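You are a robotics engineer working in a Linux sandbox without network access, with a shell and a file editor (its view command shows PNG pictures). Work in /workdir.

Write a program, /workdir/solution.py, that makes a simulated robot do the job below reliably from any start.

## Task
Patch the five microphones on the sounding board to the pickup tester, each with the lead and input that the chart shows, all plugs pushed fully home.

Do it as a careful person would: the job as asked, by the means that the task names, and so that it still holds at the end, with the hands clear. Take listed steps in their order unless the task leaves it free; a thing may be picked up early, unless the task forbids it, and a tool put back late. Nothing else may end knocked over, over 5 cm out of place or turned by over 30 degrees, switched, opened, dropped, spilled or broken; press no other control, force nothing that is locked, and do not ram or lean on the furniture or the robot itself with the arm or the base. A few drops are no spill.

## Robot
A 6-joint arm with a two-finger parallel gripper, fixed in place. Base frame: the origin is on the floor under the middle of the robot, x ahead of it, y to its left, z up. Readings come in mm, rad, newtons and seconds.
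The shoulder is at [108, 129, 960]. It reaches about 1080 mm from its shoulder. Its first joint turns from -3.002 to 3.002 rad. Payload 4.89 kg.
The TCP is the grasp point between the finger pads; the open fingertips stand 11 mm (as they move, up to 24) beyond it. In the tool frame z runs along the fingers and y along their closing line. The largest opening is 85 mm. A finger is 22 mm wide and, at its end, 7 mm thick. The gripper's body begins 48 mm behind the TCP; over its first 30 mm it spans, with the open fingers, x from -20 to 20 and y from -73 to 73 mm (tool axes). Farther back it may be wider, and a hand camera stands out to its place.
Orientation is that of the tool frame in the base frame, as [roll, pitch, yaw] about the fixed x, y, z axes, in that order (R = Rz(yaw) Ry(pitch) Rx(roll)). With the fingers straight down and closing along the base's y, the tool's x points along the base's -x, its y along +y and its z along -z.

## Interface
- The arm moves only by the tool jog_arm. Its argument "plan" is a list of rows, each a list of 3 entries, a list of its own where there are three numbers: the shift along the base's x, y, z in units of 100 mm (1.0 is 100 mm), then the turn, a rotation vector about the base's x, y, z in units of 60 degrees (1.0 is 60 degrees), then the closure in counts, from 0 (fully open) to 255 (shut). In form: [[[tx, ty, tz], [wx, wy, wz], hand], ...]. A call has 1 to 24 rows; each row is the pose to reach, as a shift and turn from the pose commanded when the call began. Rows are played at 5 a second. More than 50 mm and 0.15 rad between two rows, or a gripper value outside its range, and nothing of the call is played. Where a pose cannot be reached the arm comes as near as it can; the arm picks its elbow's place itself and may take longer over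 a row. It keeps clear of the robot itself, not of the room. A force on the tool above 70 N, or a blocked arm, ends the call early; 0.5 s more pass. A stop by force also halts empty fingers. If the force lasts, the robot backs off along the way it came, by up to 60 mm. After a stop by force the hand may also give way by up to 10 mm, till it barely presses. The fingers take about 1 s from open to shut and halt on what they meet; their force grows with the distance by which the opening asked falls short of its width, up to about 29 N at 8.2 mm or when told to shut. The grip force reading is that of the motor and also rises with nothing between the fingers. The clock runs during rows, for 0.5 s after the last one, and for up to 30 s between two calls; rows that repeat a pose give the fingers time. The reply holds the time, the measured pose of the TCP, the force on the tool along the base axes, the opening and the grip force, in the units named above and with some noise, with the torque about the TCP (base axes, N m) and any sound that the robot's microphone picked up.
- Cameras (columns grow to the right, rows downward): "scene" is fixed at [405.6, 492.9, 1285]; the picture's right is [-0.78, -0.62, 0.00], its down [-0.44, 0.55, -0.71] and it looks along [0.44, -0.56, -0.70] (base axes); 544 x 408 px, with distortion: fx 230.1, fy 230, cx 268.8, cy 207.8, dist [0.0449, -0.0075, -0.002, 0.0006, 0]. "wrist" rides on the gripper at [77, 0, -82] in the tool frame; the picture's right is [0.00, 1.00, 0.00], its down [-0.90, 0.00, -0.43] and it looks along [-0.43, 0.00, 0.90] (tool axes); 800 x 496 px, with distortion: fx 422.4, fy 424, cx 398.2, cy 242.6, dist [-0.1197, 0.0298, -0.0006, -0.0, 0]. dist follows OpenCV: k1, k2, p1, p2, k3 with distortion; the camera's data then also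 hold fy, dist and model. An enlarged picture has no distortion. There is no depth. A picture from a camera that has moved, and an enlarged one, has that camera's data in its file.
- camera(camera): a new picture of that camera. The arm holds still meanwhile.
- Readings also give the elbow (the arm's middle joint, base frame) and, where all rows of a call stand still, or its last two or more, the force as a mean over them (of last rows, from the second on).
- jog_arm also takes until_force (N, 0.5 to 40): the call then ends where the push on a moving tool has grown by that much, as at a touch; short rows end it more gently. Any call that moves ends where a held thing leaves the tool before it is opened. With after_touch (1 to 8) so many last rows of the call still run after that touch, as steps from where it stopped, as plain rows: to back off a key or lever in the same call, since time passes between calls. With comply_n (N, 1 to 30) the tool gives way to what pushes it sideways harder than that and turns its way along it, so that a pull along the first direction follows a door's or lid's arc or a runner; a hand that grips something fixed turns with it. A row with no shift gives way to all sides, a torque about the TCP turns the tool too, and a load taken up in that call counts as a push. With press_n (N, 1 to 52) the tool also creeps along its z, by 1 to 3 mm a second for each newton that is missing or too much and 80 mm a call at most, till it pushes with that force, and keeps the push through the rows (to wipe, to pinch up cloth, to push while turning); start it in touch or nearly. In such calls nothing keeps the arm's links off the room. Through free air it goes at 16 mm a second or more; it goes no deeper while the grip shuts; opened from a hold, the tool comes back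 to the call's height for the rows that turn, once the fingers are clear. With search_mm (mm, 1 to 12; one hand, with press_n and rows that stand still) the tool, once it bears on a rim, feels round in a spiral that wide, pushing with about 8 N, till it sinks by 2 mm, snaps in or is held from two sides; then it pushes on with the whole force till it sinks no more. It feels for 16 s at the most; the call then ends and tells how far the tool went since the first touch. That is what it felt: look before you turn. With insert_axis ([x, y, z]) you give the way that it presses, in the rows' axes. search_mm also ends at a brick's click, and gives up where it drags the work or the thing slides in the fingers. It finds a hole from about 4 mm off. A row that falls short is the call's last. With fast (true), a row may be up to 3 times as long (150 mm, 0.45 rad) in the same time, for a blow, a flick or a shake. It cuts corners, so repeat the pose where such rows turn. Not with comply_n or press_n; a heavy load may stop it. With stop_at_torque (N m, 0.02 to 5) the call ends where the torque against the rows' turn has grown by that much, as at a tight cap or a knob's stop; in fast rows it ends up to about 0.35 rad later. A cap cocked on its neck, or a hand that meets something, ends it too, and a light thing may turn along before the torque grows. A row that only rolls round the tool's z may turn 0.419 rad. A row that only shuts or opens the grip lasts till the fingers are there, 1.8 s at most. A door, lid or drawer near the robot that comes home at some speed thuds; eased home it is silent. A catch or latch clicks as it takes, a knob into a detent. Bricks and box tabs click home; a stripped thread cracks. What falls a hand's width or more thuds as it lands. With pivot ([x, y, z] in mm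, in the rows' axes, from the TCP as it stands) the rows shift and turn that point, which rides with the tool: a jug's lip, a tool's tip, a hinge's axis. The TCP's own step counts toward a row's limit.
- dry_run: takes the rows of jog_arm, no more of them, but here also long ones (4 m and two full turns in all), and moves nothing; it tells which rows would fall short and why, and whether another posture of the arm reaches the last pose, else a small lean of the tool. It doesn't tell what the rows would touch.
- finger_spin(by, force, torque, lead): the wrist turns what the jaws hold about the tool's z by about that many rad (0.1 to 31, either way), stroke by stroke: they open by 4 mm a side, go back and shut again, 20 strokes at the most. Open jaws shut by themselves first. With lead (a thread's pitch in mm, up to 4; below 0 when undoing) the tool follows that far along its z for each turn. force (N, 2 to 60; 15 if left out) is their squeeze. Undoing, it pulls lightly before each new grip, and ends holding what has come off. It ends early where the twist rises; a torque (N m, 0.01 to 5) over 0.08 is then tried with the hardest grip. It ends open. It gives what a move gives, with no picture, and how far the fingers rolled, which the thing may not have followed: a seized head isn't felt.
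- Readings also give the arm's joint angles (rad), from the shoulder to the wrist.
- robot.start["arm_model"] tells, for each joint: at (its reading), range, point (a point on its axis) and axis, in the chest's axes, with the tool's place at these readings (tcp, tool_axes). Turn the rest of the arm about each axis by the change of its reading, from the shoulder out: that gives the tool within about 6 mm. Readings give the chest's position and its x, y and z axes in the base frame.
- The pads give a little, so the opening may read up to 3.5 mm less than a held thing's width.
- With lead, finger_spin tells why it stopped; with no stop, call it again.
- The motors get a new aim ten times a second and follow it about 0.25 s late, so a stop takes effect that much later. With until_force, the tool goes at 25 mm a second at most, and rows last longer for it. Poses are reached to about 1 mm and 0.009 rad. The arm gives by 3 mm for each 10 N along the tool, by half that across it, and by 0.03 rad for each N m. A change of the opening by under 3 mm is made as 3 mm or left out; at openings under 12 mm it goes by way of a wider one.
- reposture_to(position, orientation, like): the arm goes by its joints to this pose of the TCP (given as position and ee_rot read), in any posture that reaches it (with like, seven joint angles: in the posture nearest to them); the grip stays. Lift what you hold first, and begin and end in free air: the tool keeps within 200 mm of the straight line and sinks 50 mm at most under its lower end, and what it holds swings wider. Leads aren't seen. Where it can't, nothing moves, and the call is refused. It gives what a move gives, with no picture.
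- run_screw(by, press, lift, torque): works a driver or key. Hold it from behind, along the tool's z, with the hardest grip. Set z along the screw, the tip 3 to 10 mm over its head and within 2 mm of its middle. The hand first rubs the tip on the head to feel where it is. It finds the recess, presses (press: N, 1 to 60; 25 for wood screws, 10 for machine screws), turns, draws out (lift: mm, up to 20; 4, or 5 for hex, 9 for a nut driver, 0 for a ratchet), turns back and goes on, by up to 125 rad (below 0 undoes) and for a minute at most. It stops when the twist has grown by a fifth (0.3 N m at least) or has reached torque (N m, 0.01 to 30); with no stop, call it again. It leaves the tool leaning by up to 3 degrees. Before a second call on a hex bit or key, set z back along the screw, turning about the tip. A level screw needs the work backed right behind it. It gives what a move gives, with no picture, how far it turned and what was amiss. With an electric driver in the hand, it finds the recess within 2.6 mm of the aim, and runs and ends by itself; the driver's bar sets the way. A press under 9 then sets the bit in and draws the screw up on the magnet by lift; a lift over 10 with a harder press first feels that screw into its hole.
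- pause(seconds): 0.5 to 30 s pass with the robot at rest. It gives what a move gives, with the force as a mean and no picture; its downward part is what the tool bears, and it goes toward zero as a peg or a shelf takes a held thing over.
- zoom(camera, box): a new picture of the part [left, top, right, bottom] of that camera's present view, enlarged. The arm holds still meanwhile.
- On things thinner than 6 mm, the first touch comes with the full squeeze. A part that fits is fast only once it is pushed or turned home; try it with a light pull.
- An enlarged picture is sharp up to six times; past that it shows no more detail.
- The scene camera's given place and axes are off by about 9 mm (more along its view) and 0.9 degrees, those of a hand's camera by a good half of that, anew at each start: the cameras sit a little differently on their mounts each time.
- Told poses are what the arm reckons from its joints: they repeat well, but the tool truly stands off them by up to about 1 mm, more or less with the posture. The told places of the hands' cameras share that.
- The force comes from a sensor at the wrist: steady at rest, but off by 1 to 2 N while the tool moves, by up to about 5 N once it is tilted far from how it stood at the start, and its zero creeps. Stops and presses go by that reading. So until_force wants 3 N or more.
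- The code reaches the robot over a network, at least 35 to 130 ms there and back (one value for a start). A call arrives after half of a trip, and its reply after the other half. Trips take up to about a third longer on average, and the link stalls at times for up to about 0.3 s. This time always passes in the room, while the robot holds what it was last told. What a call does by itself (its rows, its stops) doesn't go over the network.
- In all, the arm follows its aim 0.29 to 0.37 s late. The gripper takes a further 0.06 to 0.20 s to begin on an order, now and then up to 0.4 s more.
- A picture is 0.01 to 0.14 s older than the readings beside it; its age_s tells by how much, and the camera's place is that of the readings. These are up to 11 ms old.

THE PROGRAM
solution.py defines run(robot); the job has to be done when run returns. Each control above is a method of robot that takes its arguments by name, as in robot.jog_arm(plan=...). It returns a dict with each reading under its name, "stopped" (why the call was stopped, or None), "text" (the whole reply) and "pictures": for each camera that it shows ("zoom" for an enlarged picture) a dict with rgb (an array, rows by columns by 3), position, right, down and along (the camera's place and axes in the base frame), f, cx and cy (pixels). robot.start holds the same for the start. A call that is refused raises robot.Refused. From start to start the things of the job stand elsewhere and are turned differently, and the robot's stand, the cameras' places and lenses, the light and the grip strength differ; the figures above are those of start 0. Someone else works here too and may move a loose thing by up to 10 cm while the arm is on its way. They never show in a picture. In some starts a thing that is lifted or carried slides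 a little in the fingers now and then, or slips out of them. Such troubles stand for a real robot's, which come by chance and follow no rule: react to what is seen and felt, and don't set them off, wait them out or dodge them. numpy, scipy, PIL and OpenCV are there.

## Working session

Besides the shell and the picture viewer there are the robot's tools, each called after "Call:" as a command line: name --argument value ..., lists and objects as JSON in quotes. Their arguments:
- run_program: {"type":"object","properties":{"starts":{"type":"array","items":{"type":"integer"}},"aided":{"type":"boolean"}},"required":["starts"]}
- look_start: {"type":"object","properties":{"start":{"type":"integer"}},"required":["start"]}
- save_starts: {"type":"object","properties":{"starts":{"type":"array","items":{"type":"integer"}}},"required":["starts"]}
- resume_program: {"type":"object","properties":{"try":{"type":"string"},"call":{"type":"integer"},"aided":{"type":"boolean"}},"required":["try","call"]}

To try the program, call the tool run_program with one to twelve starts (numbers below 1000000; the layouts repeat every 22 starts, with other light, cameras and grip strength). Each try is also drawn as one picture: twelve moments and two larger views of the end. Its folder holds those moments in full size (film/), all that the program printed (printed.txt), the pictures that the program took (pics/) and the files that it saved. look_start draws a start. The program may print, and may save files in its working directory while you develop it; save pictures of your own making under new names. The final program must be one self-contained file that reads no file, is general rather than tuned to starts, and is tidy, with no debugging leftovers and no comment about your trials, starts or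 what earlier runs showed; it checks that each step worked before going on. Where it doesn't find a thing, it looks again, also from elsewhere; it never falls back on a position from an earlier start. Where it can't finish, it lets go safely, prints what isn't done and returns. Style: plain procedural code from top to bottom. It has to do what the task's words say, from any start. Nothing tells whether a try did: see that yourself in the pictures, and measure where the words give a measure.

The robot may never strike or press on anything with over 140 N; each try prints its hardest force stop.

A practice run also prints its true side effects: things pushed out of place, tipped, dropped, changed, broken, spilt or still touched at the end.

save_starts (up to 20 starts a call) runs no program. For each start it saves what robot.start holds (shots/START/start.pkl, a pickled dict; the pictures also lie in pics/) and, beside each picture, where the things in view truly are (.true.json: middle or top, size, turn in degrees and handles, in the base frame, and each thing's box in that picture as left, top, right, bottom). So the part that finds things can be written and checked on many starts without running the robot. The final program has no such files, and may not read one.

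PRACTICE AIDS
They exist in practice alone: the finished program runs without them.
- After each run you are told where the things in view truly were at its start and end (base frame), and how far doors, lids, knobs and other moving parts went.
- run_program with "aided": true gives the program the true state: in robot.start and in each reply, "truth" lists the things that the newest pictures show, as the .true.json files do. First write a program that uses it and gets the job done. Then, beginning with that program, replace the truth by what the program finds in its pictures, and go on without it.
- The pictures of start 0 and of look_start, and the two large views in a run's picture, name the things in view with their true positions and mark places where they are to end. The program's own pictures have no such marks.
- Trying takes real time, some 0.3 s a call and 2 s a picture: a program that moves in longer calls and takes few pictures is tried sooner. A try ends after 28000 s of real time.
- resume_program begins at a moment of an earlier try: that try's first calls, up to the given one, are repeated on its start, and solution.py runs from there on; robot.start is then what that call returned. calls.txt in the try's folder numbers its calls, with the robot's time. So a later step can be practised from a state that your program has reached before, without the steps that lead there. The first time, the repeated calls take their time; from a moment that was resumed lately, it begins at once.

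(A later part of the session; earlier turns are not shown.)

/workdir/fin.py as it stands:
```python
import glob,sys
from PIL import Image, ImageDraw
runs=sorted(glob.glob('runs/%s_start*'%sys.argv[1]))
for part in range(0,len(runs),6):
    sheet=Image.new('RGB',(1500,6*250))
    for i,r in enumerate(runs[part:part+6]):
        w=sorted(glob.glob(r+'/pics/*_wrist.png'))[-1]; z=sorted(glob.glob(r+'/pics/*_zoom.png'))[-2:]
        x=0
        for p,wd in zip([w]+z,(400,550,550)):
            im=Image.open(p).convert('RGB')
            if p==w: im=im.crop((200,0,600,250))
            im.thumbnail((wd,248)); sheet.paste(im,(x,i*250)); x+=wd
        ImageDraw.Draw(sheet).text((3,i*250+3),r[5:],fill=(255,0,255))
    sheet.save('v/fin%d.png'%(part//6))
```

View /workdir/v/fin0.png

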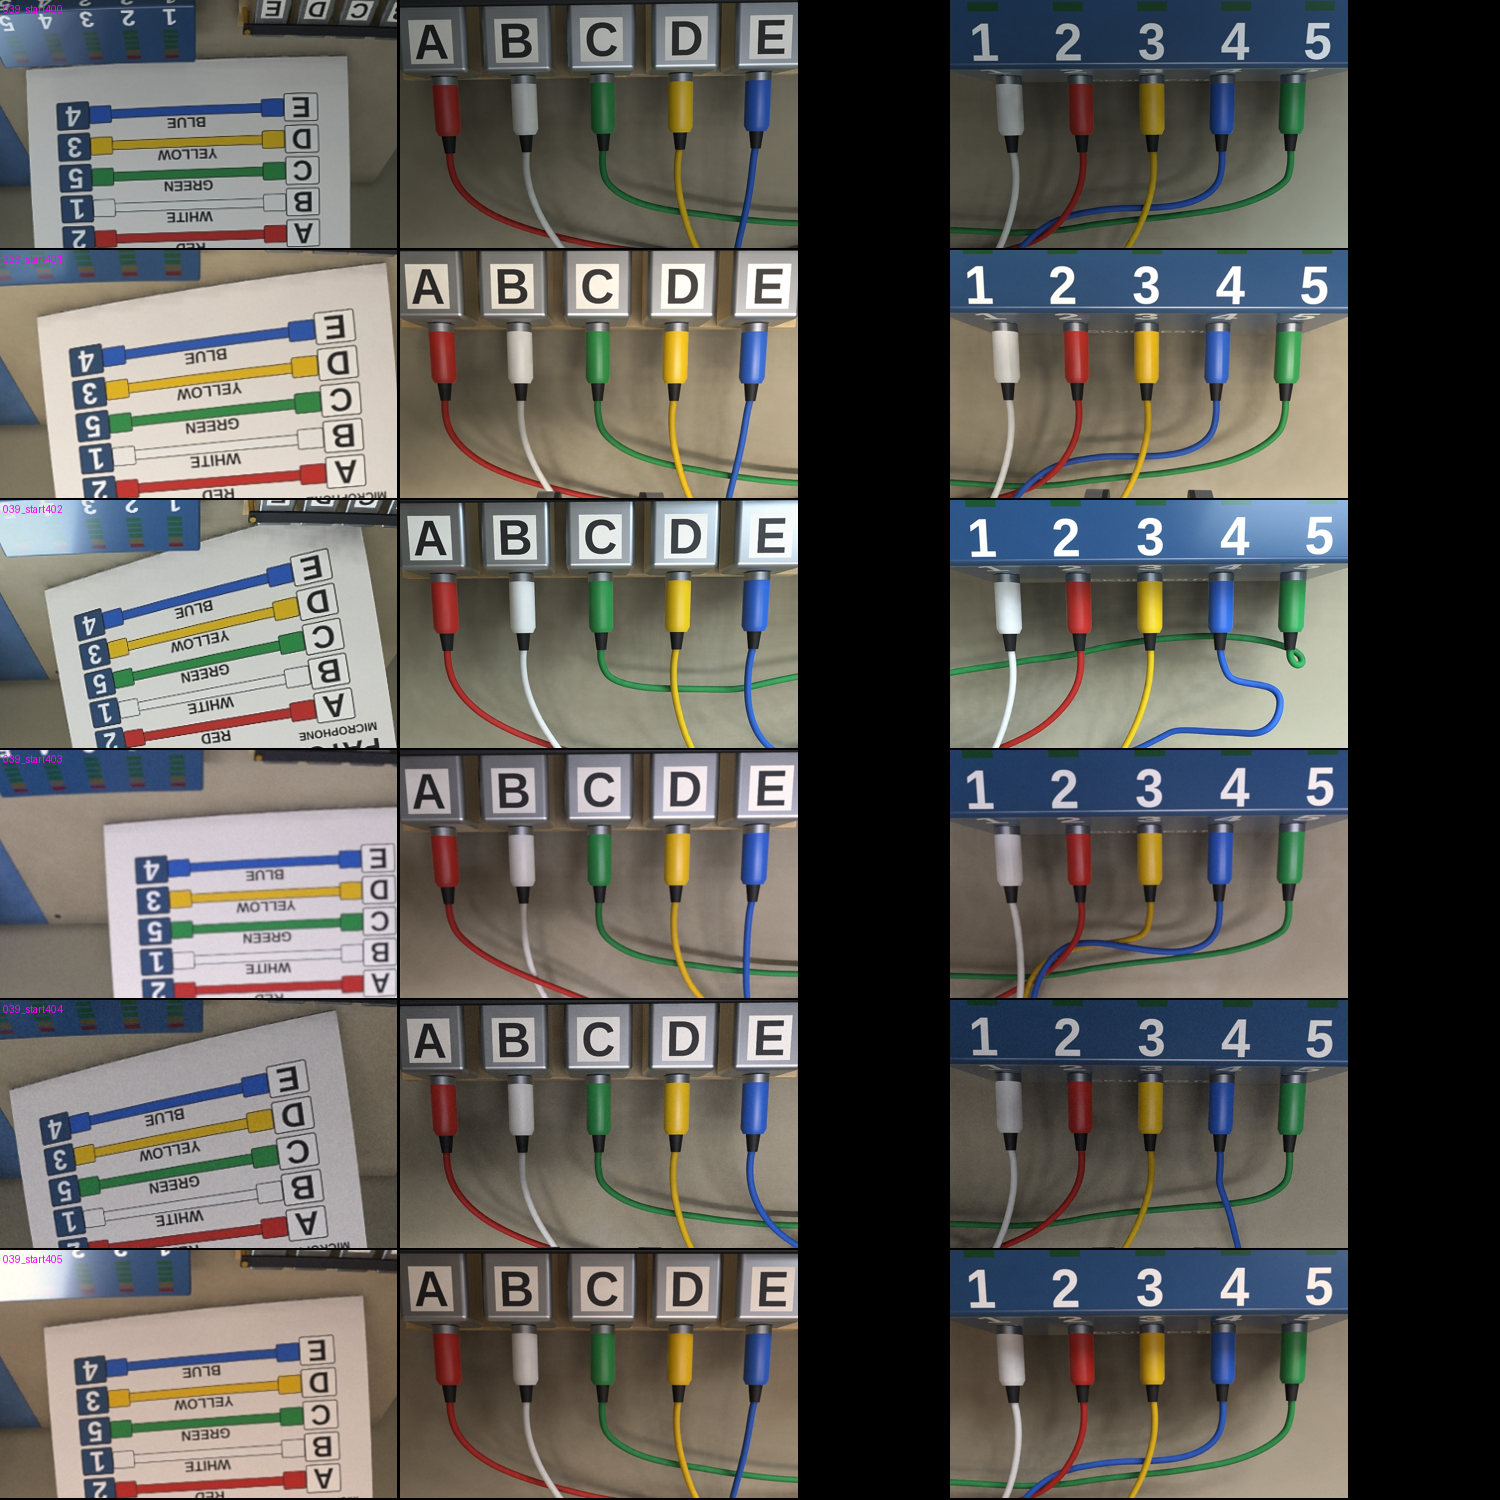

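View /workdir/v/fin1.png

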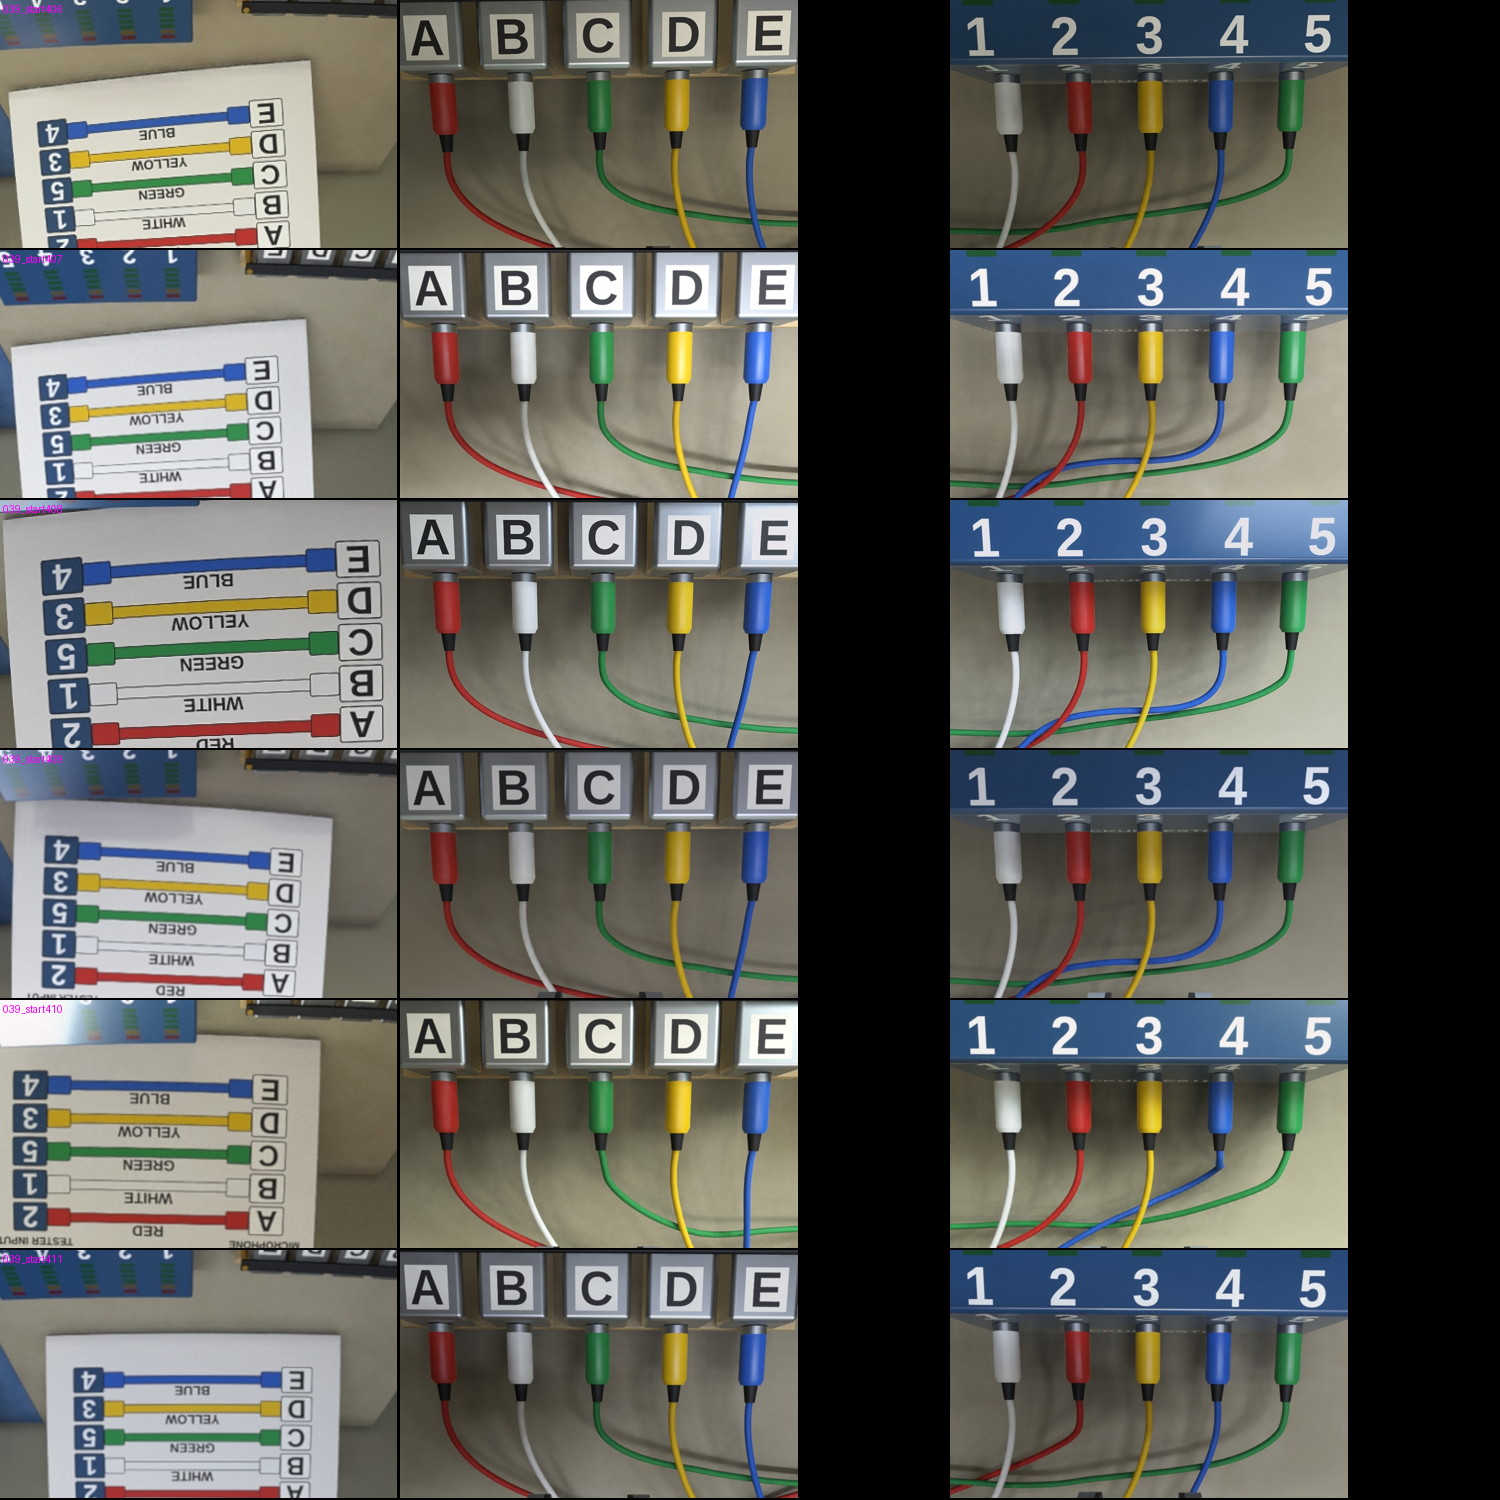

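Call:
run_program --starts '[412,413,414,415,416,417,418,419,420,421]'

```text
start 412: the program ran to its end; ended at 893 s after 405 calls; force stops 0; side effects: none; picture: runs/040_start412/film.png
truly, at the start (base frame, mm): red patch lead middle [619.0, 364.0, 743.0]; red jack plug middle [453.0, 196.0, 747.0], turned -49.0 degrees; red jack plug middle [787.0, 530.0, 747.0], turned -49.0 degrees; white patch lead middle [693.0, 313.0, 743.0]; white jack plug middle [532.0, 140.0, 747.0], turned -47.0 degrees; white jack plug middle [856.0, 484.0, 747.0], turned -47.0 degrees; green patch lead middle [572.0, 436.0, 743.0]; green jack plug middle [410.0, 267.0, 747.0], turned 126.0 degrees; green jack plug middle [729.0, 609.0, 747.0], turned -49.0 degrees; yellow patch lead middle [637.0, 323.0, 743.0]; yellow jack plug middle [478.0, 149.0, 747.0], turned -47.0 degrees; yellow jack plug middle [799.0, 496.0, 747.0], turned -46.0 degrees; blue patch lead middle [605.0, 442.0, 745.0]; blue jack plug middle [403.0, 323.0, 747.0], turned -53.0 degrees; blue jack plug middle [764.0, 604.0, 747.0], turned 153.0 degrees; patch chart middle [335.0, 559.0, 873.0], turned 45.0 degrees
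truly, at the end (base frame, mm): red patch lead middle [543.0, 348.0, 768.0]; red jack plug middle [589.0, 529.0, 786.0], turned 45.0 degrees; white patch lead middle [560.0, 335.0, 763.0]; white jack plug middle [395.0, 335.0, 786.0], turned -179.0 degrees; white jack plug middle [560.0, 501.0, 786.0], turned 46.0 degrees; green patch lead middle [607.0, 434.0, 772.0]; green jack plug middle [426.0, 366.0, 786.0], turned 46.0 degrees; green jack plug middle [673.0, 614.0, 786.0], turned 45.0 degrees; yellow patch lead middle [621.0, 393.0, 764.0]; yellow jack plug middle [457.0, 397.0, 786.0], turned 45.0 degrees; yellow jack plug middle [617.0, 557.0, 786.0], turned 46.0 degrees; blue patch lead middle [648.0, 424.0, 759.0]; blue jack plug middle [488.0, 428.0, 786.0], turned -135.0 degrees; blue jack plug middle [645.0, 585.0, 786.0], turned -135.0 degrees; piezo ring middle [819.0, 715.0, 747.0], turned 45.0 degrees; patch chart middle [335.0, 559.0, 873.0], turned 45.0 degrees
sockets seen in 7 pictures, misfit 0.09 mm
blue lead is in the tester
blue lead is in the board
green lead is in the board
trying again: the plug does not show where it was
trying again: the plug does not show where it was
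trying again: the plug does not show where it was
green lead is in the tester
red lead is in the board
red lead is in the tester
yellow lead is in the tester
yellow lead is in the board
white lead is in the board
white lead is in the tester
all five microphones are patched

start 413: the program ran to its end; ended at 738 s after 352 calls; force stops 0; side effects: none; picture: runs/040_start413/film.png
truly, at the start (base frame, mm): red patch lead middle [616.0, 366.0, 743.0]; red jack plug middle [451.0, 197.0, 747.0], turned -49.0 degrees; red jack plug middle [783.0, 533.0, 747.0], turned -48.0 degrees; white patch lead middle [730.0, 353.0, 743.0]; white jack plug middle [564.0, 185.0, 747.0], turned -49.0 degrees; white jack plug middle [898.0, 520.0, 747.0], turned -49.0 degrees; green patch lead middle [541.0, 448.0, 743.0]; green jack plug middle [379.0, 277.0, 747.0], turned -48.0 degrees; green jack plug middle [705.0, 619.0, 747.0], turned -47.0 degrees; yellow patch lead middle [649.0, 296.0, 743.0]; yellow jack plug middle [491.0, 120.0, 747.0], turned -46.0 degrees; yellow jack plug middle [808.0, 471.0, 747.0], turned -46.0 degrees; blue patch lead middle [593.0, 390.0, 743.0]; blue jack plug middle [427.0, 222.0, 747.0], turned -49.0 degrees; blue jack plug middle [761.0, 556.0, 747.0], turned -49.0 degrees
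truly, at the end (base frame, mm): red patch lead middle [543.0, 348.0, 770.0]; red jack plug middle [364.0, 304.0, 786.0], turned -137.0 degrees; red jack plug middle [589.0, 529.0, 786.0], turned 45.0 degrees; white patch lead middle [561.0, 335.0, 765.0]; white jack plug middle [395.0, 335.0, 786.0], turned 68.0 degrees; white jack plug middle [560.0, 500.0, 786.0], turned 45.0 degrees; green patch lead middle [601.0, 439.0, 764.0]; green jack plug middle [426.0, 366.0, 786.0], turned -136.0 degrees; green jack plug middle [674.0, 613.0, 786.0], turned -134.0 degrees; yellow patch lead middle [621.0, 393.0, 764.0]; yellow jack plug middle [457.0, 397.0, 786.0], turned 63.0 degrees; yellow jack plug middle [617.0, 557.0, 786.0], turned 31.0 degrees; blue patch lead middle [650.0, 423.0, 761.0]; blue jack plug middle [488.0, 428.0, 786.0], turned 49.0 degrees; blue jack plug middle [645.0, 585.0, 786.0], turned 37.0 degrees; piezo ring middle [820.0, 715.0, 747.0], turned 45.0 degrees
sockets seen in 7 pictures, misfit 0.12 mm
green lead is in the board
green lead is in the tester
blue lead is in the tester
blue lead is in the board
red lead is in the board
red lead is in the tester
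yellow lead is in the tester
yellow lead is in the board
white lead is in the board
white lead is in the tester
all five microphones are patched

start 414: the program ran to its end; ended at 854 s after 393 calls; force stops 0; side effects: none; picture: runs/040_start414/film.png
truly, at the start (base frame, mm): red patch lead middle [580.0, 324.0, 743.0]; red jack plug middle [418.0, 151.0, 747.0], turned -47.0 degrees; red jack plug middle [743.0, 495.0, 747.0], turned -47.0 degrees; white patch lead middle [705.0, 318.0, 743.0]; white jack plug middle [538.0, 153.0, 747.0], turned -52.0 degrees; white jack plug middle [862.0, 491.0, 747.0], turned -48.0 degrees; green patch lead middle [522.0, 379.0, 743.0]; green jack plug middle [348.0, 218.0, 747.0], turned -52.0 degrees; green jack plug middle [697.0, 537.0, 747.0], turned -51.0 degrees; yellow patch lead middle [627.0, 259.0, 744.0]; yellow jack plug middle [451.0, 100.0, 747.0], turned 128.0 degrees; yellow jack plug middle [814.0, 403.0, 747.0], turned -50.0 degrees; blue patch lead middle [486.0, 398.0, 743.0]; blue jack plug middle [311.0, 239.0, 747.0], turned -52.0 degrees; blue jack plug middle [662.0, 557.0, 747.0], turned -51.0 degrees; patch chart middle [355.0, 646.0, 873.0], turned 55.0 degrees
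truly, at the end (base frame, mm): red patch lead middle [508.0, 322.0, 760.0]; red jack plug middle [329.0, 268.0, 786.0], turned -153.0 degrees; red jack plug middle [553.0, 493.0, 786.0], turned 43.0 degrees; white patch lead middle [503.0, 301.0, 781.0]; white jack plug middle [525.0, 465.0, 786.0], turned -147.0 degrees; white jack plug middle [360.0, 299.0, 786.0], turned -135.0 degrees; green patch lead middle [569.0, 402.0, 766.0]; green jack plug middle [391.0, 331.0, 786.0], turned 46.0 degrees; green jack plug middle [638.0, 578.0, 786.0], turned 41.0 degrees; yellow patch lead middle [564.0, 349.0, 763.0]; yellow jack plug middle [422.0, 362.0, 786.0], turned 45.0 degrees; yellow jack plug middle [582.0, 521.0, 786.0], turned 45.0 degrees; blue patch lead middle [577.0, 388.0, 766.0]; blue jack plug middle [453.0, 393.0, 786.0], turned -135.0 degrees; blue jack plug middle [610.0, 550.0, 786.0], turned -135.0 degrees; piezo ring middle [784.0, 680.0, 747.0], turned 45.0 degrees
sockets seen in 6 pictures, misfit 0.08 mm
blue lead is in the tester
blue lead is in the board
green lead is in the tester
trying again: the fingers did not get the plug
green lead is in the board
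trying again: something lies in the way of the fingers
yellow lead is in the tester
yellow lead is in the board
red lead is in the board
the red plug stands 12.3 mm out of the tester
red lead is in the tester
white lead is in the tester
trying again: the fingers did not get the cord
white lead is in the board
all five microphones are patched

start 415: the program ran to its end; ended at 660 s after 312 calls; force stops 0; side effects: none; picture: runs/040_start415/film.png
truly, at the start (base frame, mm): red patch lead middle [670.0, 410.0, 743.0]; red jack plug middle [503.0, 243.0, 747.0], turned -49.0 degrees; red jack plug middle [838.0, 576.0, 747.0], turned -49.0 degrees; white patch lead middle [688.0, 328.0, 743.0]; white jack plug middle [521.0, 161.0, 747.0], turned -50.0 degrees; white jack plug middle [857.0, 493.0, 747.0], turned -49.0 degrees; green patch lead middle [592.0, 469.0, 743.0]; green jack plug middle [417.0, 310.0, 747.0], turned -52.0 degrees; green jack plug middle [769.0, 627.0, 747.0], turned -52.0 degrees; yellow patch lead middle [698.0, 387.0, 743.0]; yellow jack plug middle [528.0, 222.0, 747.0], turned -50.0 degrees; yellow jack plug middle [869.0, 550.0, 747.0], turned -50.0 degrees; blue patch lead middle [613.0, 422.0, 743.0]; blue jack plug middle [439.0, 262.0, 747.0], turned -52.0 degrees; blue jack plug middle [787.0, 581.0, 747.0], turned -51.0 degrees; patch chart middle [345.0, 602.0, 873.0], turned 56.0 degrees
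truly, at the end (base frame, mm): red patch lead middle [578.0, 383.0, 768.0]; red jack plug middle [399.0, 339.0, 786.0], turned 117.0 degrees; red jack plug middle [624.0, 564.0, 786.0], turned 45.0 degrees; white patch lead middle [595.0, 370.0, 763.0]; white jack plug middle [430.0, 370.0, 786.0], turned -137.0 degrees; white jack plug middle [596.0, 536.0, 786.0], turned 45.0 degrees; green patch lead middle [640.0, 472.0, 767.0]; green jack plug middle [461.0, 401.0, 786.0], turned 46.0 degrees; green jack plug middle [709.0, 649.0, 786.0], turned -134.0 degrees; yellow patch lead middle [656.0, 429.0, 762.0]; yellow jack plug middle [492.0, 432.0, 786.0], turned -161.0 degrees; yellow jack plug middle [652.0, 592.0, 786.0], turned 46.0 degrees; blue patch lead middle [688.0, 466.0, 758.0]; blue jack plug middle [524.0, 463.0, 786.0], turned 97.0 degrees; blue jack plug middle [681.0, 620.0, 786.0], turned 40.0 degrees; piezo ring middle [855.0, 750.0, 747.0], turned 45.0 degrees
sockets seen in 7 pictures, misfit 0.10 mm
green lead is in the tester
green lead is in the board
blue lead is in the tester
blue lead is in the board
red lead is in the board
red lead is in the tester
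yellow lead is in the board
yellow lead is in the tester
white lead is in the board
white lead is in the tester
all five microphones are patched

start 416: the program ran to its end; ended at 653 s after 308 calls; force stops 0; side effects: none; picture: runs/040_start416/film.png
truly, at the start (base frame, mm): red patch lead middle [612.0, 423.0, 743.0]; red jack plug middle [449.0, 252.0, 747.0], turned -48.0 degrees; red jack plug middle [777.0, 593.0, 747.0], turned -48.0 degrees; white patch lead middle [664.0, 362.0, 743.0]; white jack plug middle [489.0, 202.0, 747.0], turned -52.0 degrees; white jack plug middle [839.0, 520.0, 747.0], turned -51.0 degrees; green patch lead middle [581.0, 518.0, 743.0]; green jack plug middle [409.0, 356.0, 747.0], turned -51.0 degrees; green jack plug middle [754.0, 679.0, 747.0], turned -51.0 degrees; yellow patch lead middle [638.0, 399.0, 743.0]; yellow jack plug middle [472.0, 231.0, 747.0], turned -49.0 degrees; yellow jack plug middle [806.0, 566.0, 747.0], turned -48.0 degrees; blue patch lead middle [591.0, 462.0, 743.0]; blue jack plug middle [423.0, 295.0, 747.0], turned -49.0 degrees; blue jack plug middle [760.0, 628.0, 747.0], turned -49.0 degrees
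truly, at the end (base frame, mm): red patch lead middle [543.0, 424.0, 763.0]; red jack plug middle [364.0, 375.0, 786.0], turned 55.0 degrees; red jack plug middle [589.0, 599.0, 786.0], turned 45.0 degrees; white patch lead middle [561.0, 406.0, 765.0]; white jack plug middle [395.0, 406.0, 786.0], turned -164.0 degrees; white jack plug middle [560.0, 571.0, 786.0], turned 47.0 degrees; green patch lead middle [606.0, 506.0, 770.0]; green jack plug middle [426.0, 437.0, 786.0], turned 45.0 degrees; green jack plug middle [673.0, 684.0, 786.0], turned -135.0 degrees; yellow patch lead middle [620.0, 464.0, 763.0]; yellow jack plug middle [457.0, 468.0, 786.0], turned 45.0 degrees; yellow jack plug middle [617.0, 628.0, 786.0], turned -119.0 degrees; blue patch lead middle [616.0, 488.0, 767.0]; blue jack plug middle [488.0, 499.0, 786.0], turned 45.0 degrees; blue jack plug middle [645.0, 656.0, 786.0], turned 27.0 degrees; piezo ring middle [819.0, 786.0, 747.0], turned 45.0 degrees
sockets seen in 7 pictures, misfit 0.06 mm
green lead is in the tester
green lead is in the board
blue lead is in the tester
blue lead is in the board
red lead is in the board
red lead is in the tester
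yellow lead is in the tester
yellow lead is in the board
white lead is in the board
white lead is in the tester
all five microphones are patched

start 417: the program ran to its end; ended at 748 s after 352 calls; force stops 0; side effects: none; picture: runs/040_start417/film.png
truly, at the start (base frame, mm): red patch lead middle [674.0, 341.0, 743.0]; red jack plug middle [507.0, 174.0, 747.0], turned -49.0 degrees; red jack plug middle [842.0, 507.0, 747.0], turned -49.0 degrees; white patch lead middle [806.0, 366.0, 743.0]; white jack plug middle [647.0, 192.0, 747.0], turned -39.0 degrees; white jack plug middle [980.0, 526.0, 747.0], turned -51.0 degrees; green patch lead middle [601.0, 438.0, 743.0]; green jack plug middle [435.0, 270.0, 747.0], turned -49.0 degrees; green jack plug middle [769.0, 606.0, 747.0], turned -49.0 degrees; yellow patch lead middle [724.0, 315.0, 743.0]; yellow jack plug middle [566.0, 139.0, 747.0], turned -46.0 degrees; yellow jack plug middle [883.0, 490.0, 747.0], turned -46.0 degrees; blue patch lead middle [670.0, 397.0, 743.0]; blue jack plug middle [502.0, 230.0, 747.0], turned -50.0 degrees; blue jack plug middle [839.0, 563.0, 747.0], turned -49.0 degrees
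truly, at the end (base frame, mm): red patch lead middle [606.0, 348.0, 765.0]; red jack plug middle [435.0, 304.0, 786.0], turned 53.0 degrees; red jack plug middle [659.0, 529.0, 786.0], turned 45.0 degrees; white patch lead middle [631.0, 335.0, 763.0]; white jack plug middle [466.0, 335.0, 786.0], turned -145.0 degrees; white jack plug middle [631.0, 500.0, 786.0], turned 45.0 degrees; green patch lead middle [675.0, 436.0, 769.0]; green jack plug middle [497.0, 366.0, 786.0], turned -136.0 degrees; green jack plug middle [744.0, 613.0, 786.0], turned 47.0 degrees; yellow patch lead middle [692.0, 394.0, 763.0]; yellow jack plug middle [528.0, 397.0, 786.0], turned 46.0 degrees; yellow jack plug middle [688.0, 557.0, 786.0], turned 45.0 degrees; blue patch lead middle [722.0, 423.0, 763.0]; blue jack plug middle [559.0, 428.0, 786.0], turned 45.0 degrees; blue jack plug middle [716.0, 585.0, 786.0], turned 41.0 degrees; piezo ring middle [890.0, 715.0, 747.0], turned 45.0 degrees
sockets seen in 7 pictures, misfit 0.08 mm
green lead is in the board
green lead is in the tester
blue lead is in the tester
blue lead is in the board
red lead is in the board
red lead is in the tester
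yellow lead is in the tester
yellow lead is in the board
white lead is in the board
the white plug stands 12.3 mm out of the tester
white lead is in the tester
all five microphones are patched

start 418: the program ran to its end; ended at 627 s after 292 calls; force stops 0; side effects: none; picture: runs/040_start418/film.png
truly, at the start (base frame, mm): red patch lead middle [667.0, 339.0, 743.0]; red jack plug middle [500.0, 171.0, 747.0], turned -49.0 degrees; red jack plug middle [835.0, 505.0, 747.0], turned -49.0 degrees; white patch lead middle [699.0, 254.0, 743.0]; white jack plug middle [539.0, 80.0, 747.0], turned -47.0 degrees; white jack plug middle [860.0, 427.0, 747.0], turned -47.0 degrees; green patch lead middle [562.0, 383.0, 743.0]; green jack plug middle [388.0, 222.0, 747.0], turned -52.0 degrees; green jack plug middle [736.0, 542.0, 747.0], turned -51.0 degrees; yellow patch lead middle [744.0, 358.0, 743.0]; yellow jack plug middle [585.0, 183.0, 747.0], turned -47.0 degrees; yellow jack plug middle [905.0, 532.0, 747.0], turned -46.0 degrees; blue patch lead middle [633.0, 358.0, 743.0]; blue jack plug middle [461.0, 194.0, 747.0], turned -51.0 degrees; blue jack plug middle [805.0, 519.0, 747.0], turned -50.0 degrees
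truly, at the end (base frame, mm): red patch lead middle [578.0, 319.0, 761.0]; red jack plug middle [399.0, 268.0, 786.0], turned 87.0 degrees; red jack plug middle [624.0, 493.0, 786.0], turned 45.0 degrees; white patch lead middle [596.0, 299.0, 764.0]; white jack plug middle [430.0, 300.0, 786.0], turned 139.0 degrees; white jack plug middle [596.0, 465.0, 786.0], turned 45.0 degrees; green patch lead middle [641.0, 400.0, 769.0]; green jack plug middle [461.0, 331.0, 786.0], turned 45.0 degrees; green jack plug middle [709.0, 578.0, 786.0], turned -134.0 degrees; yellow patch lead middle [655.0, 358.0, 763.0]; yellow jack plug middle [492.0, 362.0, 786.0], turned 116.0 degrees; yellow jack plug middle [652.0, 522.0, 786.0], turned 45.0 degrees; blue patch lead middle [651.0, 382.0, 765.0]; blue jack plug middle [524.0, 393.0, 786.0], turned 45.0 degrees; blue jack plug middle [680.0, 550.0, 786.0], turned 44.0 degrees; piezo ring middle [855.0, 680.0, 747.0], turned 45.0 degrees
sockets seen in 7 pictures, misfit 0.09 mm
green lead is in the tester
green lead is in the board
blue lead is in the tester
blue lead is in the board
red lead is in the board
red lead is in the tester
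yellow lead is in the board
yellow lead is in the tester
white lead is in the board
white lead is in the tester
all five microphones are patched

start 419: the program ran to its end; ended at 668 s after 321 calls; force stops 0; side effects: none; picture: runs/040_start419/film.png
truly, at the start (base frame, mm): red patch lead middle [699.0, 366.0, 743.0]; red jack plug middle [532.0, 199.0, 747.0], turned -49.0 degrees; red jack plug middle [867.0, 533.0, 747.0], turned -49.0 degrees; white patch lead middle [736.0, 277.0, 743.0]; white jack plug middle [571.0, 107.0, 747.0], turned -49.0 degrees; white jack plug middle [902.0, 445.0, 747.0], turned -48.0 degrees; green patch lead middle [597.0, 412.0, 743.0]; green jack plug middle [428.0, 247.0, 747.0], turned -50.0 degrees; yellow patch lead middle [704.0, 315.0, 743.0]; yellow jack plug middle [531.0, 154.0, 747.0], turned -51.0 degrees; yellow jack plug middle [878.0, 475.0, 747.0], turned -51.0 degrees; blue patch lead middle [667.0, 398.0, 743.0]; blue jack plug middle [504.0, 226.0, 747.0], turned -48.0 degrees; blue jack plug middle [831.0, 568.0, 747.0], turned -48.0 degrees; patch chart middle [372.0, 630.0, 873.0], turned 51.0 degrees
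truly, at the end (base frame, mm): red patch lead middle [613.0, 350.0, 766.0]; red jack plug middle [435.0, 304.0, 786.0], turned -135.0 degrees; red jack plug middle [659.0, 529.0, 786.0], turned -134.0 degrees; white patch lead middle [631.0, 335.0, 763.0]; white jack plug middle [466.0, 335.0, 786.0], turned 138.0 degrees; white jack plug middle [631.0, 500.0, 786.0], turned 47.0 degrees; green patch lead middle [674.0, 437.0, 768.0]; green jack plug middle [497.0, 366.0, 786.0], turned -136.0 degrees; green jack plug middle [744.0, 613.0, 786.0], turned -134.0 degrees; yellow patch lead middle [691.0, 393.0, 762.0]; yellow jack plug middle [528.0, 397.0, 786.0], turned 45.0 degrees; yellow jack plug middle [688.0, 557.0, 786.0], turned -136.0 degrees; blue patch lead middle [725.0, 438.0, 757.0]; blue jack plug middle [559.0, 428.0, 786.0], turned 47.0 degrees; blue jack plug middle [716.0, 585.0, 786.0], turned 27.0 degrees; piezo ring middle [890.0, 715.0, 747.0], turned 45.0 degrees
sockets seen in 7 pictures, misfit 0.12 mm
green lead is in the tester
green lead is in the board
blue lead is in the tester
blue lead is in the board
red lead is in the board
the red plug stands 12.4 mm out of the tester
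red lead is in the tester
yellow lead is in the tester
yellow lead is in the board
white lead is in the board
white lead is in the tester
all five microphones are patched

start 420: the program ran to its end; ended at 914 s after 438 calls; force stops 0; side effects: none; picture: runs/040_start420/film.png
truly, at the start (base frame, mm): red patch lead middle [639.0, 379.0, 743.0]; red jack plug middle [475.0, 209.0, 747.0], turned -48.0 degrees; red jack plug middle [804.0, 548.0, 747.0], turned -48.0 degrees; white patch lead middle [725.0, 344.0, 743.0]; white jack plug middle [560.0, 174.0, 747.0], turned -48.0 degrees; white jack plug middle [890.0, 513.0, 747.0], turned -48.0 degrees; green patch lead middle [638.0, 502.0, 743.0]; green jack plug middle [479.0, 330.0, 747.0], turned -44.0 degrees; green jack plug middle [792.0, 678.0, 747.0], turned -47.0 degrees; yellow patch lead middle [686.0, 366.0, 743.0]; yellow jack plug middle [529.0, 190.0, 747.0], turned -46.0 degrees; yellow jack plug middle [845.0, 542.0, 747.0], turned -46.0 degrees; blue patch lead middle [637.0, 531.0, 744.0]; blue jack plug middle [462.0, 384.0, 747.0], turned -36.0 degrees; blue jack plug middle [831.0, 661.0, 747.0], turned -48.0 degrees
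truly, at the end (base frame, mm): red patch lead middle [578.0, 390.0, 761.0]; red jack plug middle [399.0, 339.0, 786.0], turned -146.0 degrees; red jack plug middle [624.0, 564.0, 786.0], turned 45.0 degrees; white patch lead middle [599.0, 373.0, 764.0]; white jack plug middle [430.0, 370.0, 786.0], turned -135.0 degrees; white jack plug middle [596.0, 536.0, 786.0], turned 46.0 degrees; green patch lead middle [633.0, 478.0, 773.0]; green jack plug middle [461.0, 401.0, 786.0], turned -142.0 degrees; green jack plug middle [709.0, 649.0, 786.0], turned -141.0 degrees; yellow patch lead middle [656.0, 429.0, 762.0]; yellow jack plug middle [493.0, 433.0, 786.0], turned 46.0 degrees; yellow jack plug middle [652.0, 592.0, 786.0], turned -15.0 degrees; blue patch lead middle [650.0, 453.0, 767.0]; blue jack plug middle [524.0, 464.0, 786.0], turned 46.0 degrees; blue jack plug middle [680.0, 621.0, 786.0], turned -66.0 degrees; patch chart middle [454.0, 736.0, 873.0], turned 39.0 degrees
sockets seen in 7 pictures, misfit 0.09 mm
blue lead is in the tester
trying again: the fingers did not get the cord
trying again: something lies in the way of the fingers
trying again: something lies in the way of the fingers
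blue lead is in the board
green lead is in the board
green lead is in the tester
red lead is in the board
red lead is in the tester
yellow lead is in the tester
yellow lead is in the board
white lead is in the board
white lead is in the tester
all five microphones are patched

start 421: the program ran to its end; ended at 593 s after 300 calls; force stops 0; side effects: none; picture: runs/040_start421/film.png
truly, at the start (base frame, mm): red patch lead middle [605.0, 353.0, 743.0]; red jack plug middle [439.0, 185.0, 747.0], turned -49.0 degrees; red jack plug middle [773.0, 520.0, 747.0], turned -49.0 degrees; white patch lead middle [710.0, 345.0, 743.0]; white jack plug middle [538.0, 182.0, 747.0], turned -51.0 degrees; white jack plug middle [882.0, 507.0, 747.0], turned -50.0 degrees; green patch lead middle [576.0, 461.0, 743.0]; green jack plug middle [409.0, 293.0, 747.0], turned -49.0 degrees; green jack plug middle [744.0, 628.0, 747.0], turned -49.0 degrees; yellow patch lead middle [655.0, 347.0, 743.0]; yellow jack plug middle [486.0, 181.0, 747.0], turned -50.0 degrees; yellow jack plug middle [825.0, 512.0, 747.0], turned -49.0 degrees; blue patch lead middle [584.0, 390.0, 743.0]; blue jack plug middle [418.0, 222.0, 747.0], turned -49.0 degrees; blue jack plug middle [752.0, 557.0, 747.0], turned -49.0 degrees; patch chart middle [366.0, 671.0, 873.0], turned 42.0 degrees
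truly, at the end (base frame, mm): red patch lead middle [544.0, 353.0, 764.0]; red jack plug middle [364.0, 304.0, 786.0], turned -137.0 degrees; red jack plug middle [589.0, 529.0, 786.0], turned 45.0 degrees; white patch lead middle [561.0, 335.0, 764.0]; white jack plug middle [395.0, 335.0, 786.0], turned 65.0 degrees; white jack plug middle [560.0, 501.0, 786.0], turned 46.0 degrees; green patch lead middle [605.0, 435.0, 769.0]; green jack plug middle [426.0, 366.0, 786.0], turned 45.0 degrees; green jack plug middle [673.0, 614.0, 786.0], turned -9.0 degrees; yellow patch lead middle [621.0, 394.0, 763.0]; yellow jack plug middle [457.0, 397.0, 786.0], turned 47.0 degrees; yellow jack plug middle [617.0, 557.0, 786.0], turned 46.0 degrees; blue patch lead middle [616.0, 417.0, 767.0]; blue jack plug middle [488.0, 428.0, 786.0], turned 46.0 degrees; blue jack plug middle [645.0, 585.0, 786.0], turned 41.0 degrees; piezo ring middle [819.0, 715.0, 747.0], turned 45.0 degrees
sockets seen in 7 pictures, misfit 0.08 mm
the green plug stands 11.9 mm out of the tester
green lead is in the tester
green lead is in the board
blue lead is in the tester
blue lead is in the board
red lead is in the board
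red lead is in the tester
yellow lead is in the tester
yellow lead is in the board
white lead is in the board
white lead is in the tester
all five microphones are patched
```

```bash
cd /workdir && python3 fin.py 040; md5sum solution.py final_a.py runs/040_start421/solution.py runs/039_start400/solution.py; head -5 runs/040_start412/calls.txt; grep -il -E 'left the tool|thud' runs/039_*/calls.txt runs/040_*/calls.txt; grep -c "stands" runs/039_*/printed.txt runs/040_*/printed.txt | grep -v ':0'; grep -c "trying again" runs/039_*/printed.txt runs/040_*/printed.txt | grep -v ':0'
```

```text
34fcfe8958e800f29fb53485ed7e848a  solution.py
34fcfe8958e800f29fb53485ed7e848a  final_a.py
34fcfe8958e800f29fb53485ed7e848a  runs/040_start421/solution.py
34fcfe8958e800f29fb53485ed7e848a  runs/039_start400/solution.py
1 1.1 s jog_arm
2 4.0 s jog_arm
3 6.2 s jog_arm
4 6.3 s camera
5 14.1 s jog_arm
runs/039_start400/printed.txt:2
runs/039_start403/printed.txt:1
runs/039_start411/printed.txt:1
runs/040_start414/printed.txt:1
runs/040_start417/printed.txt:1
runs/040_start419/printed.txt:1
runs/040_start421/printed.txt:1
runs/039_start406/printed.txt:1
runs/039_start410/printed.txt:1
runs/040_start412/printed.txt:3
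runs/040_start414/printed.txt:3
runs/040_start420/printed.txt:3
```

View /workdir/v/fin0.png

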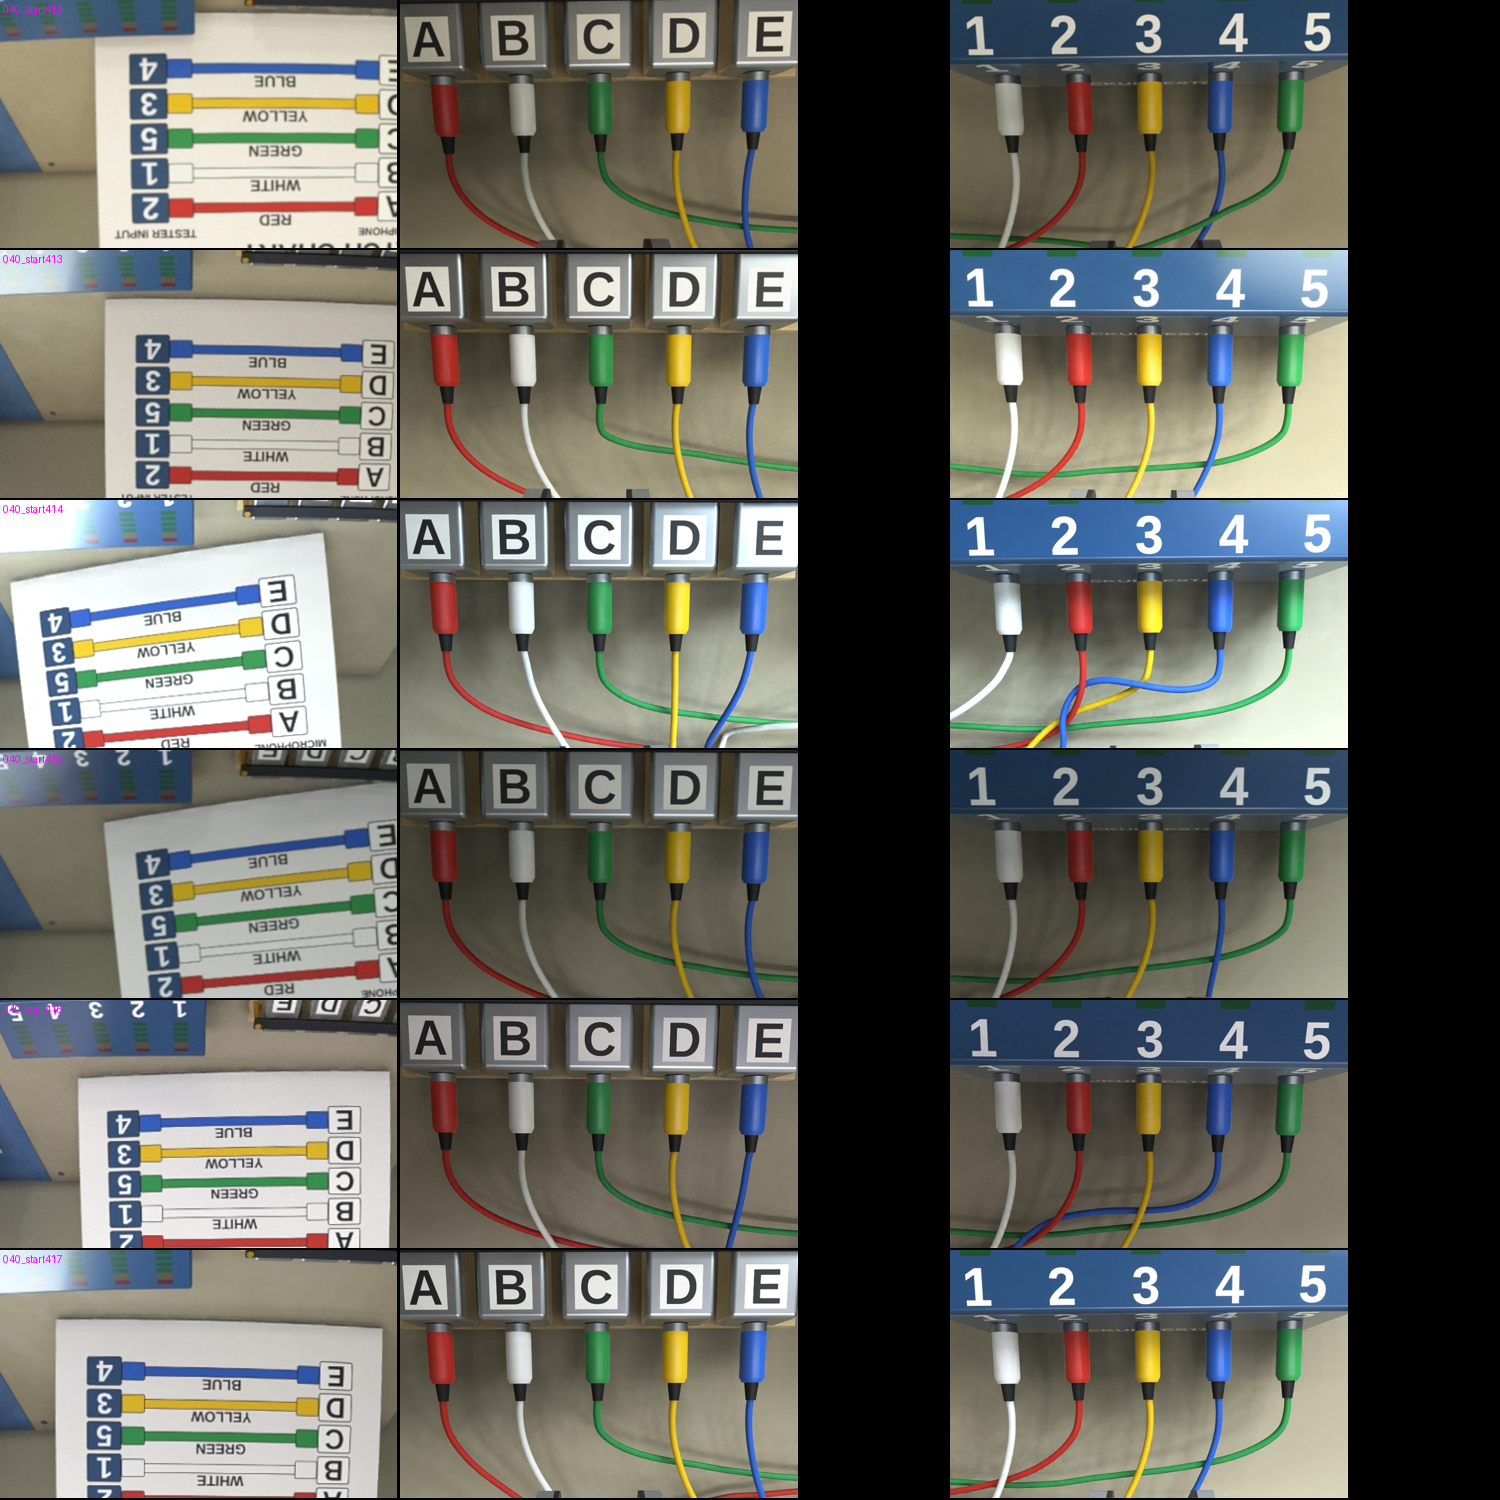

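View /workdir/v/fin1.png

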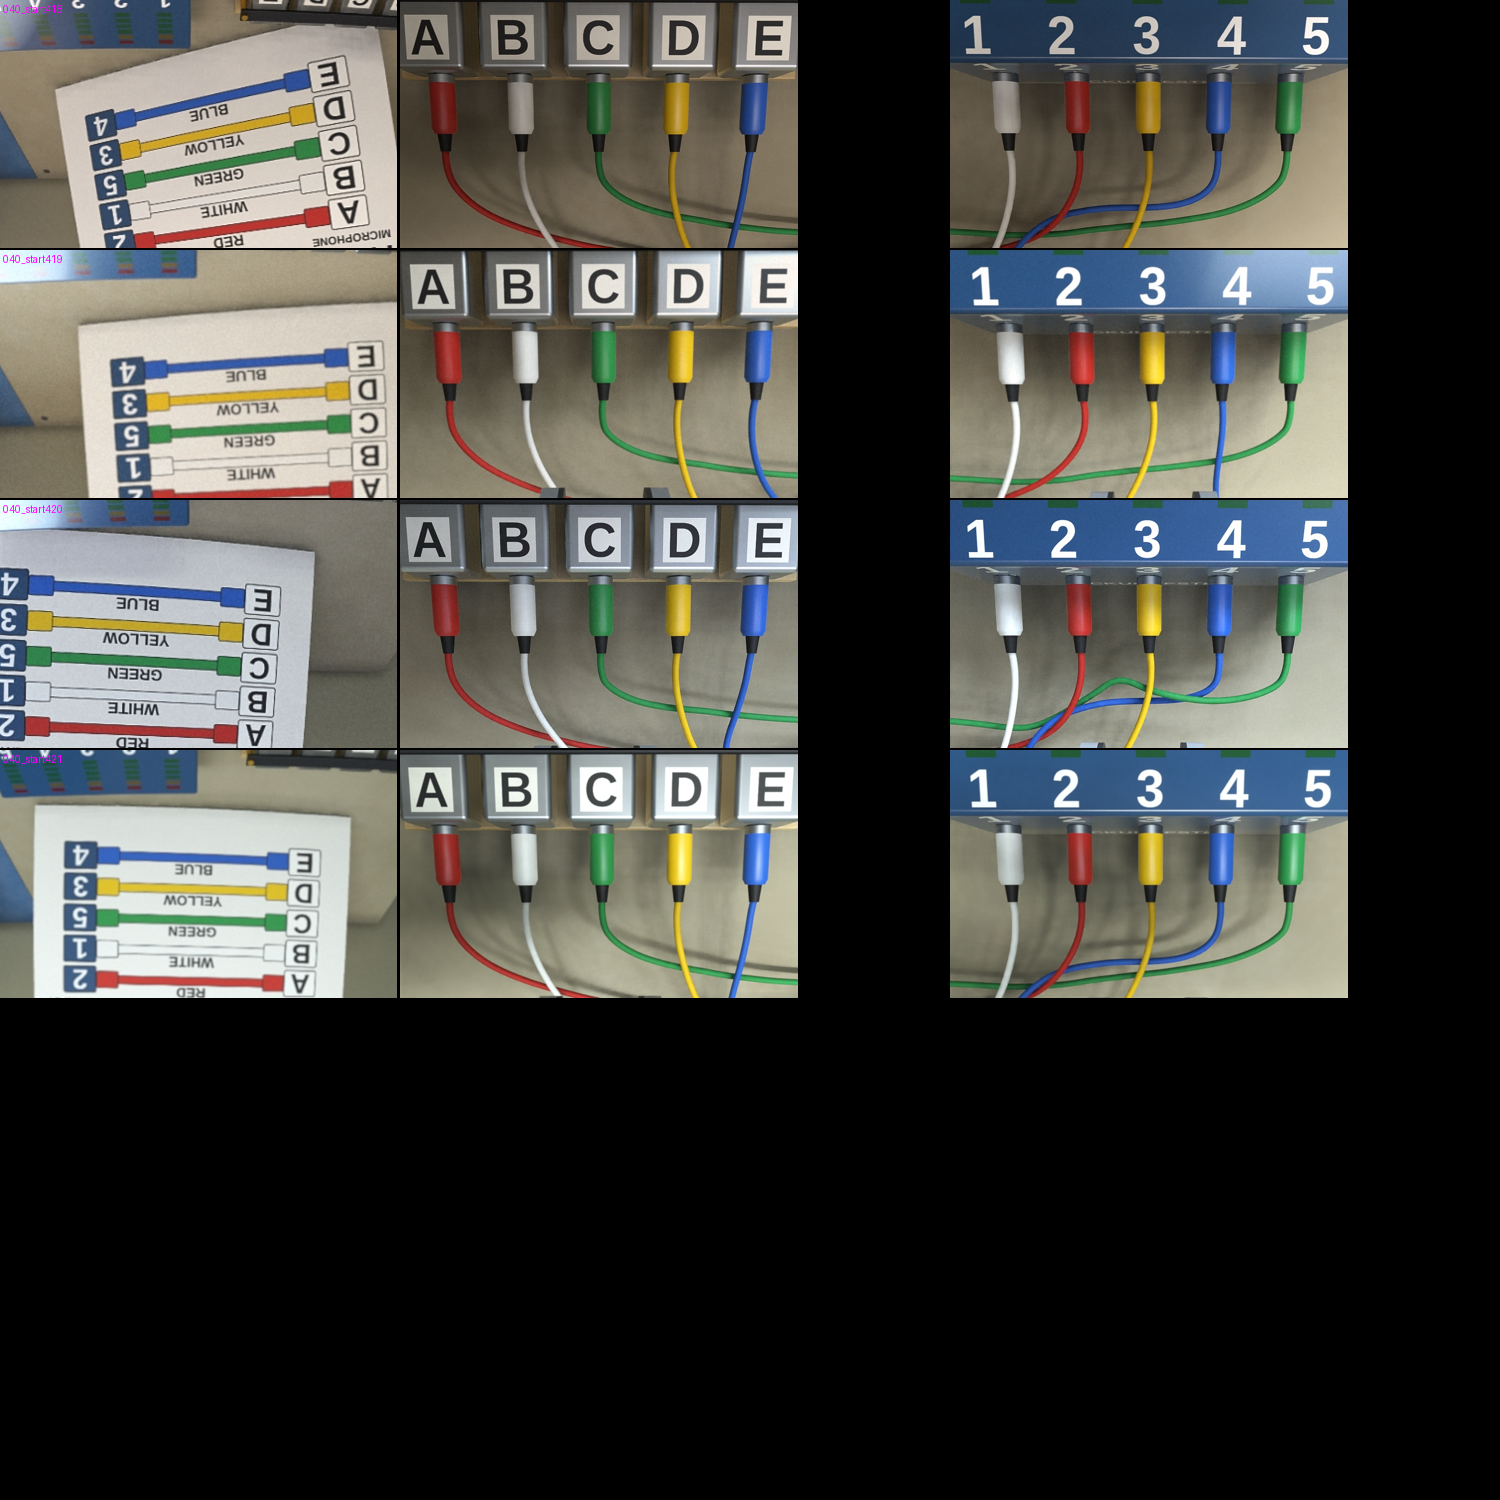

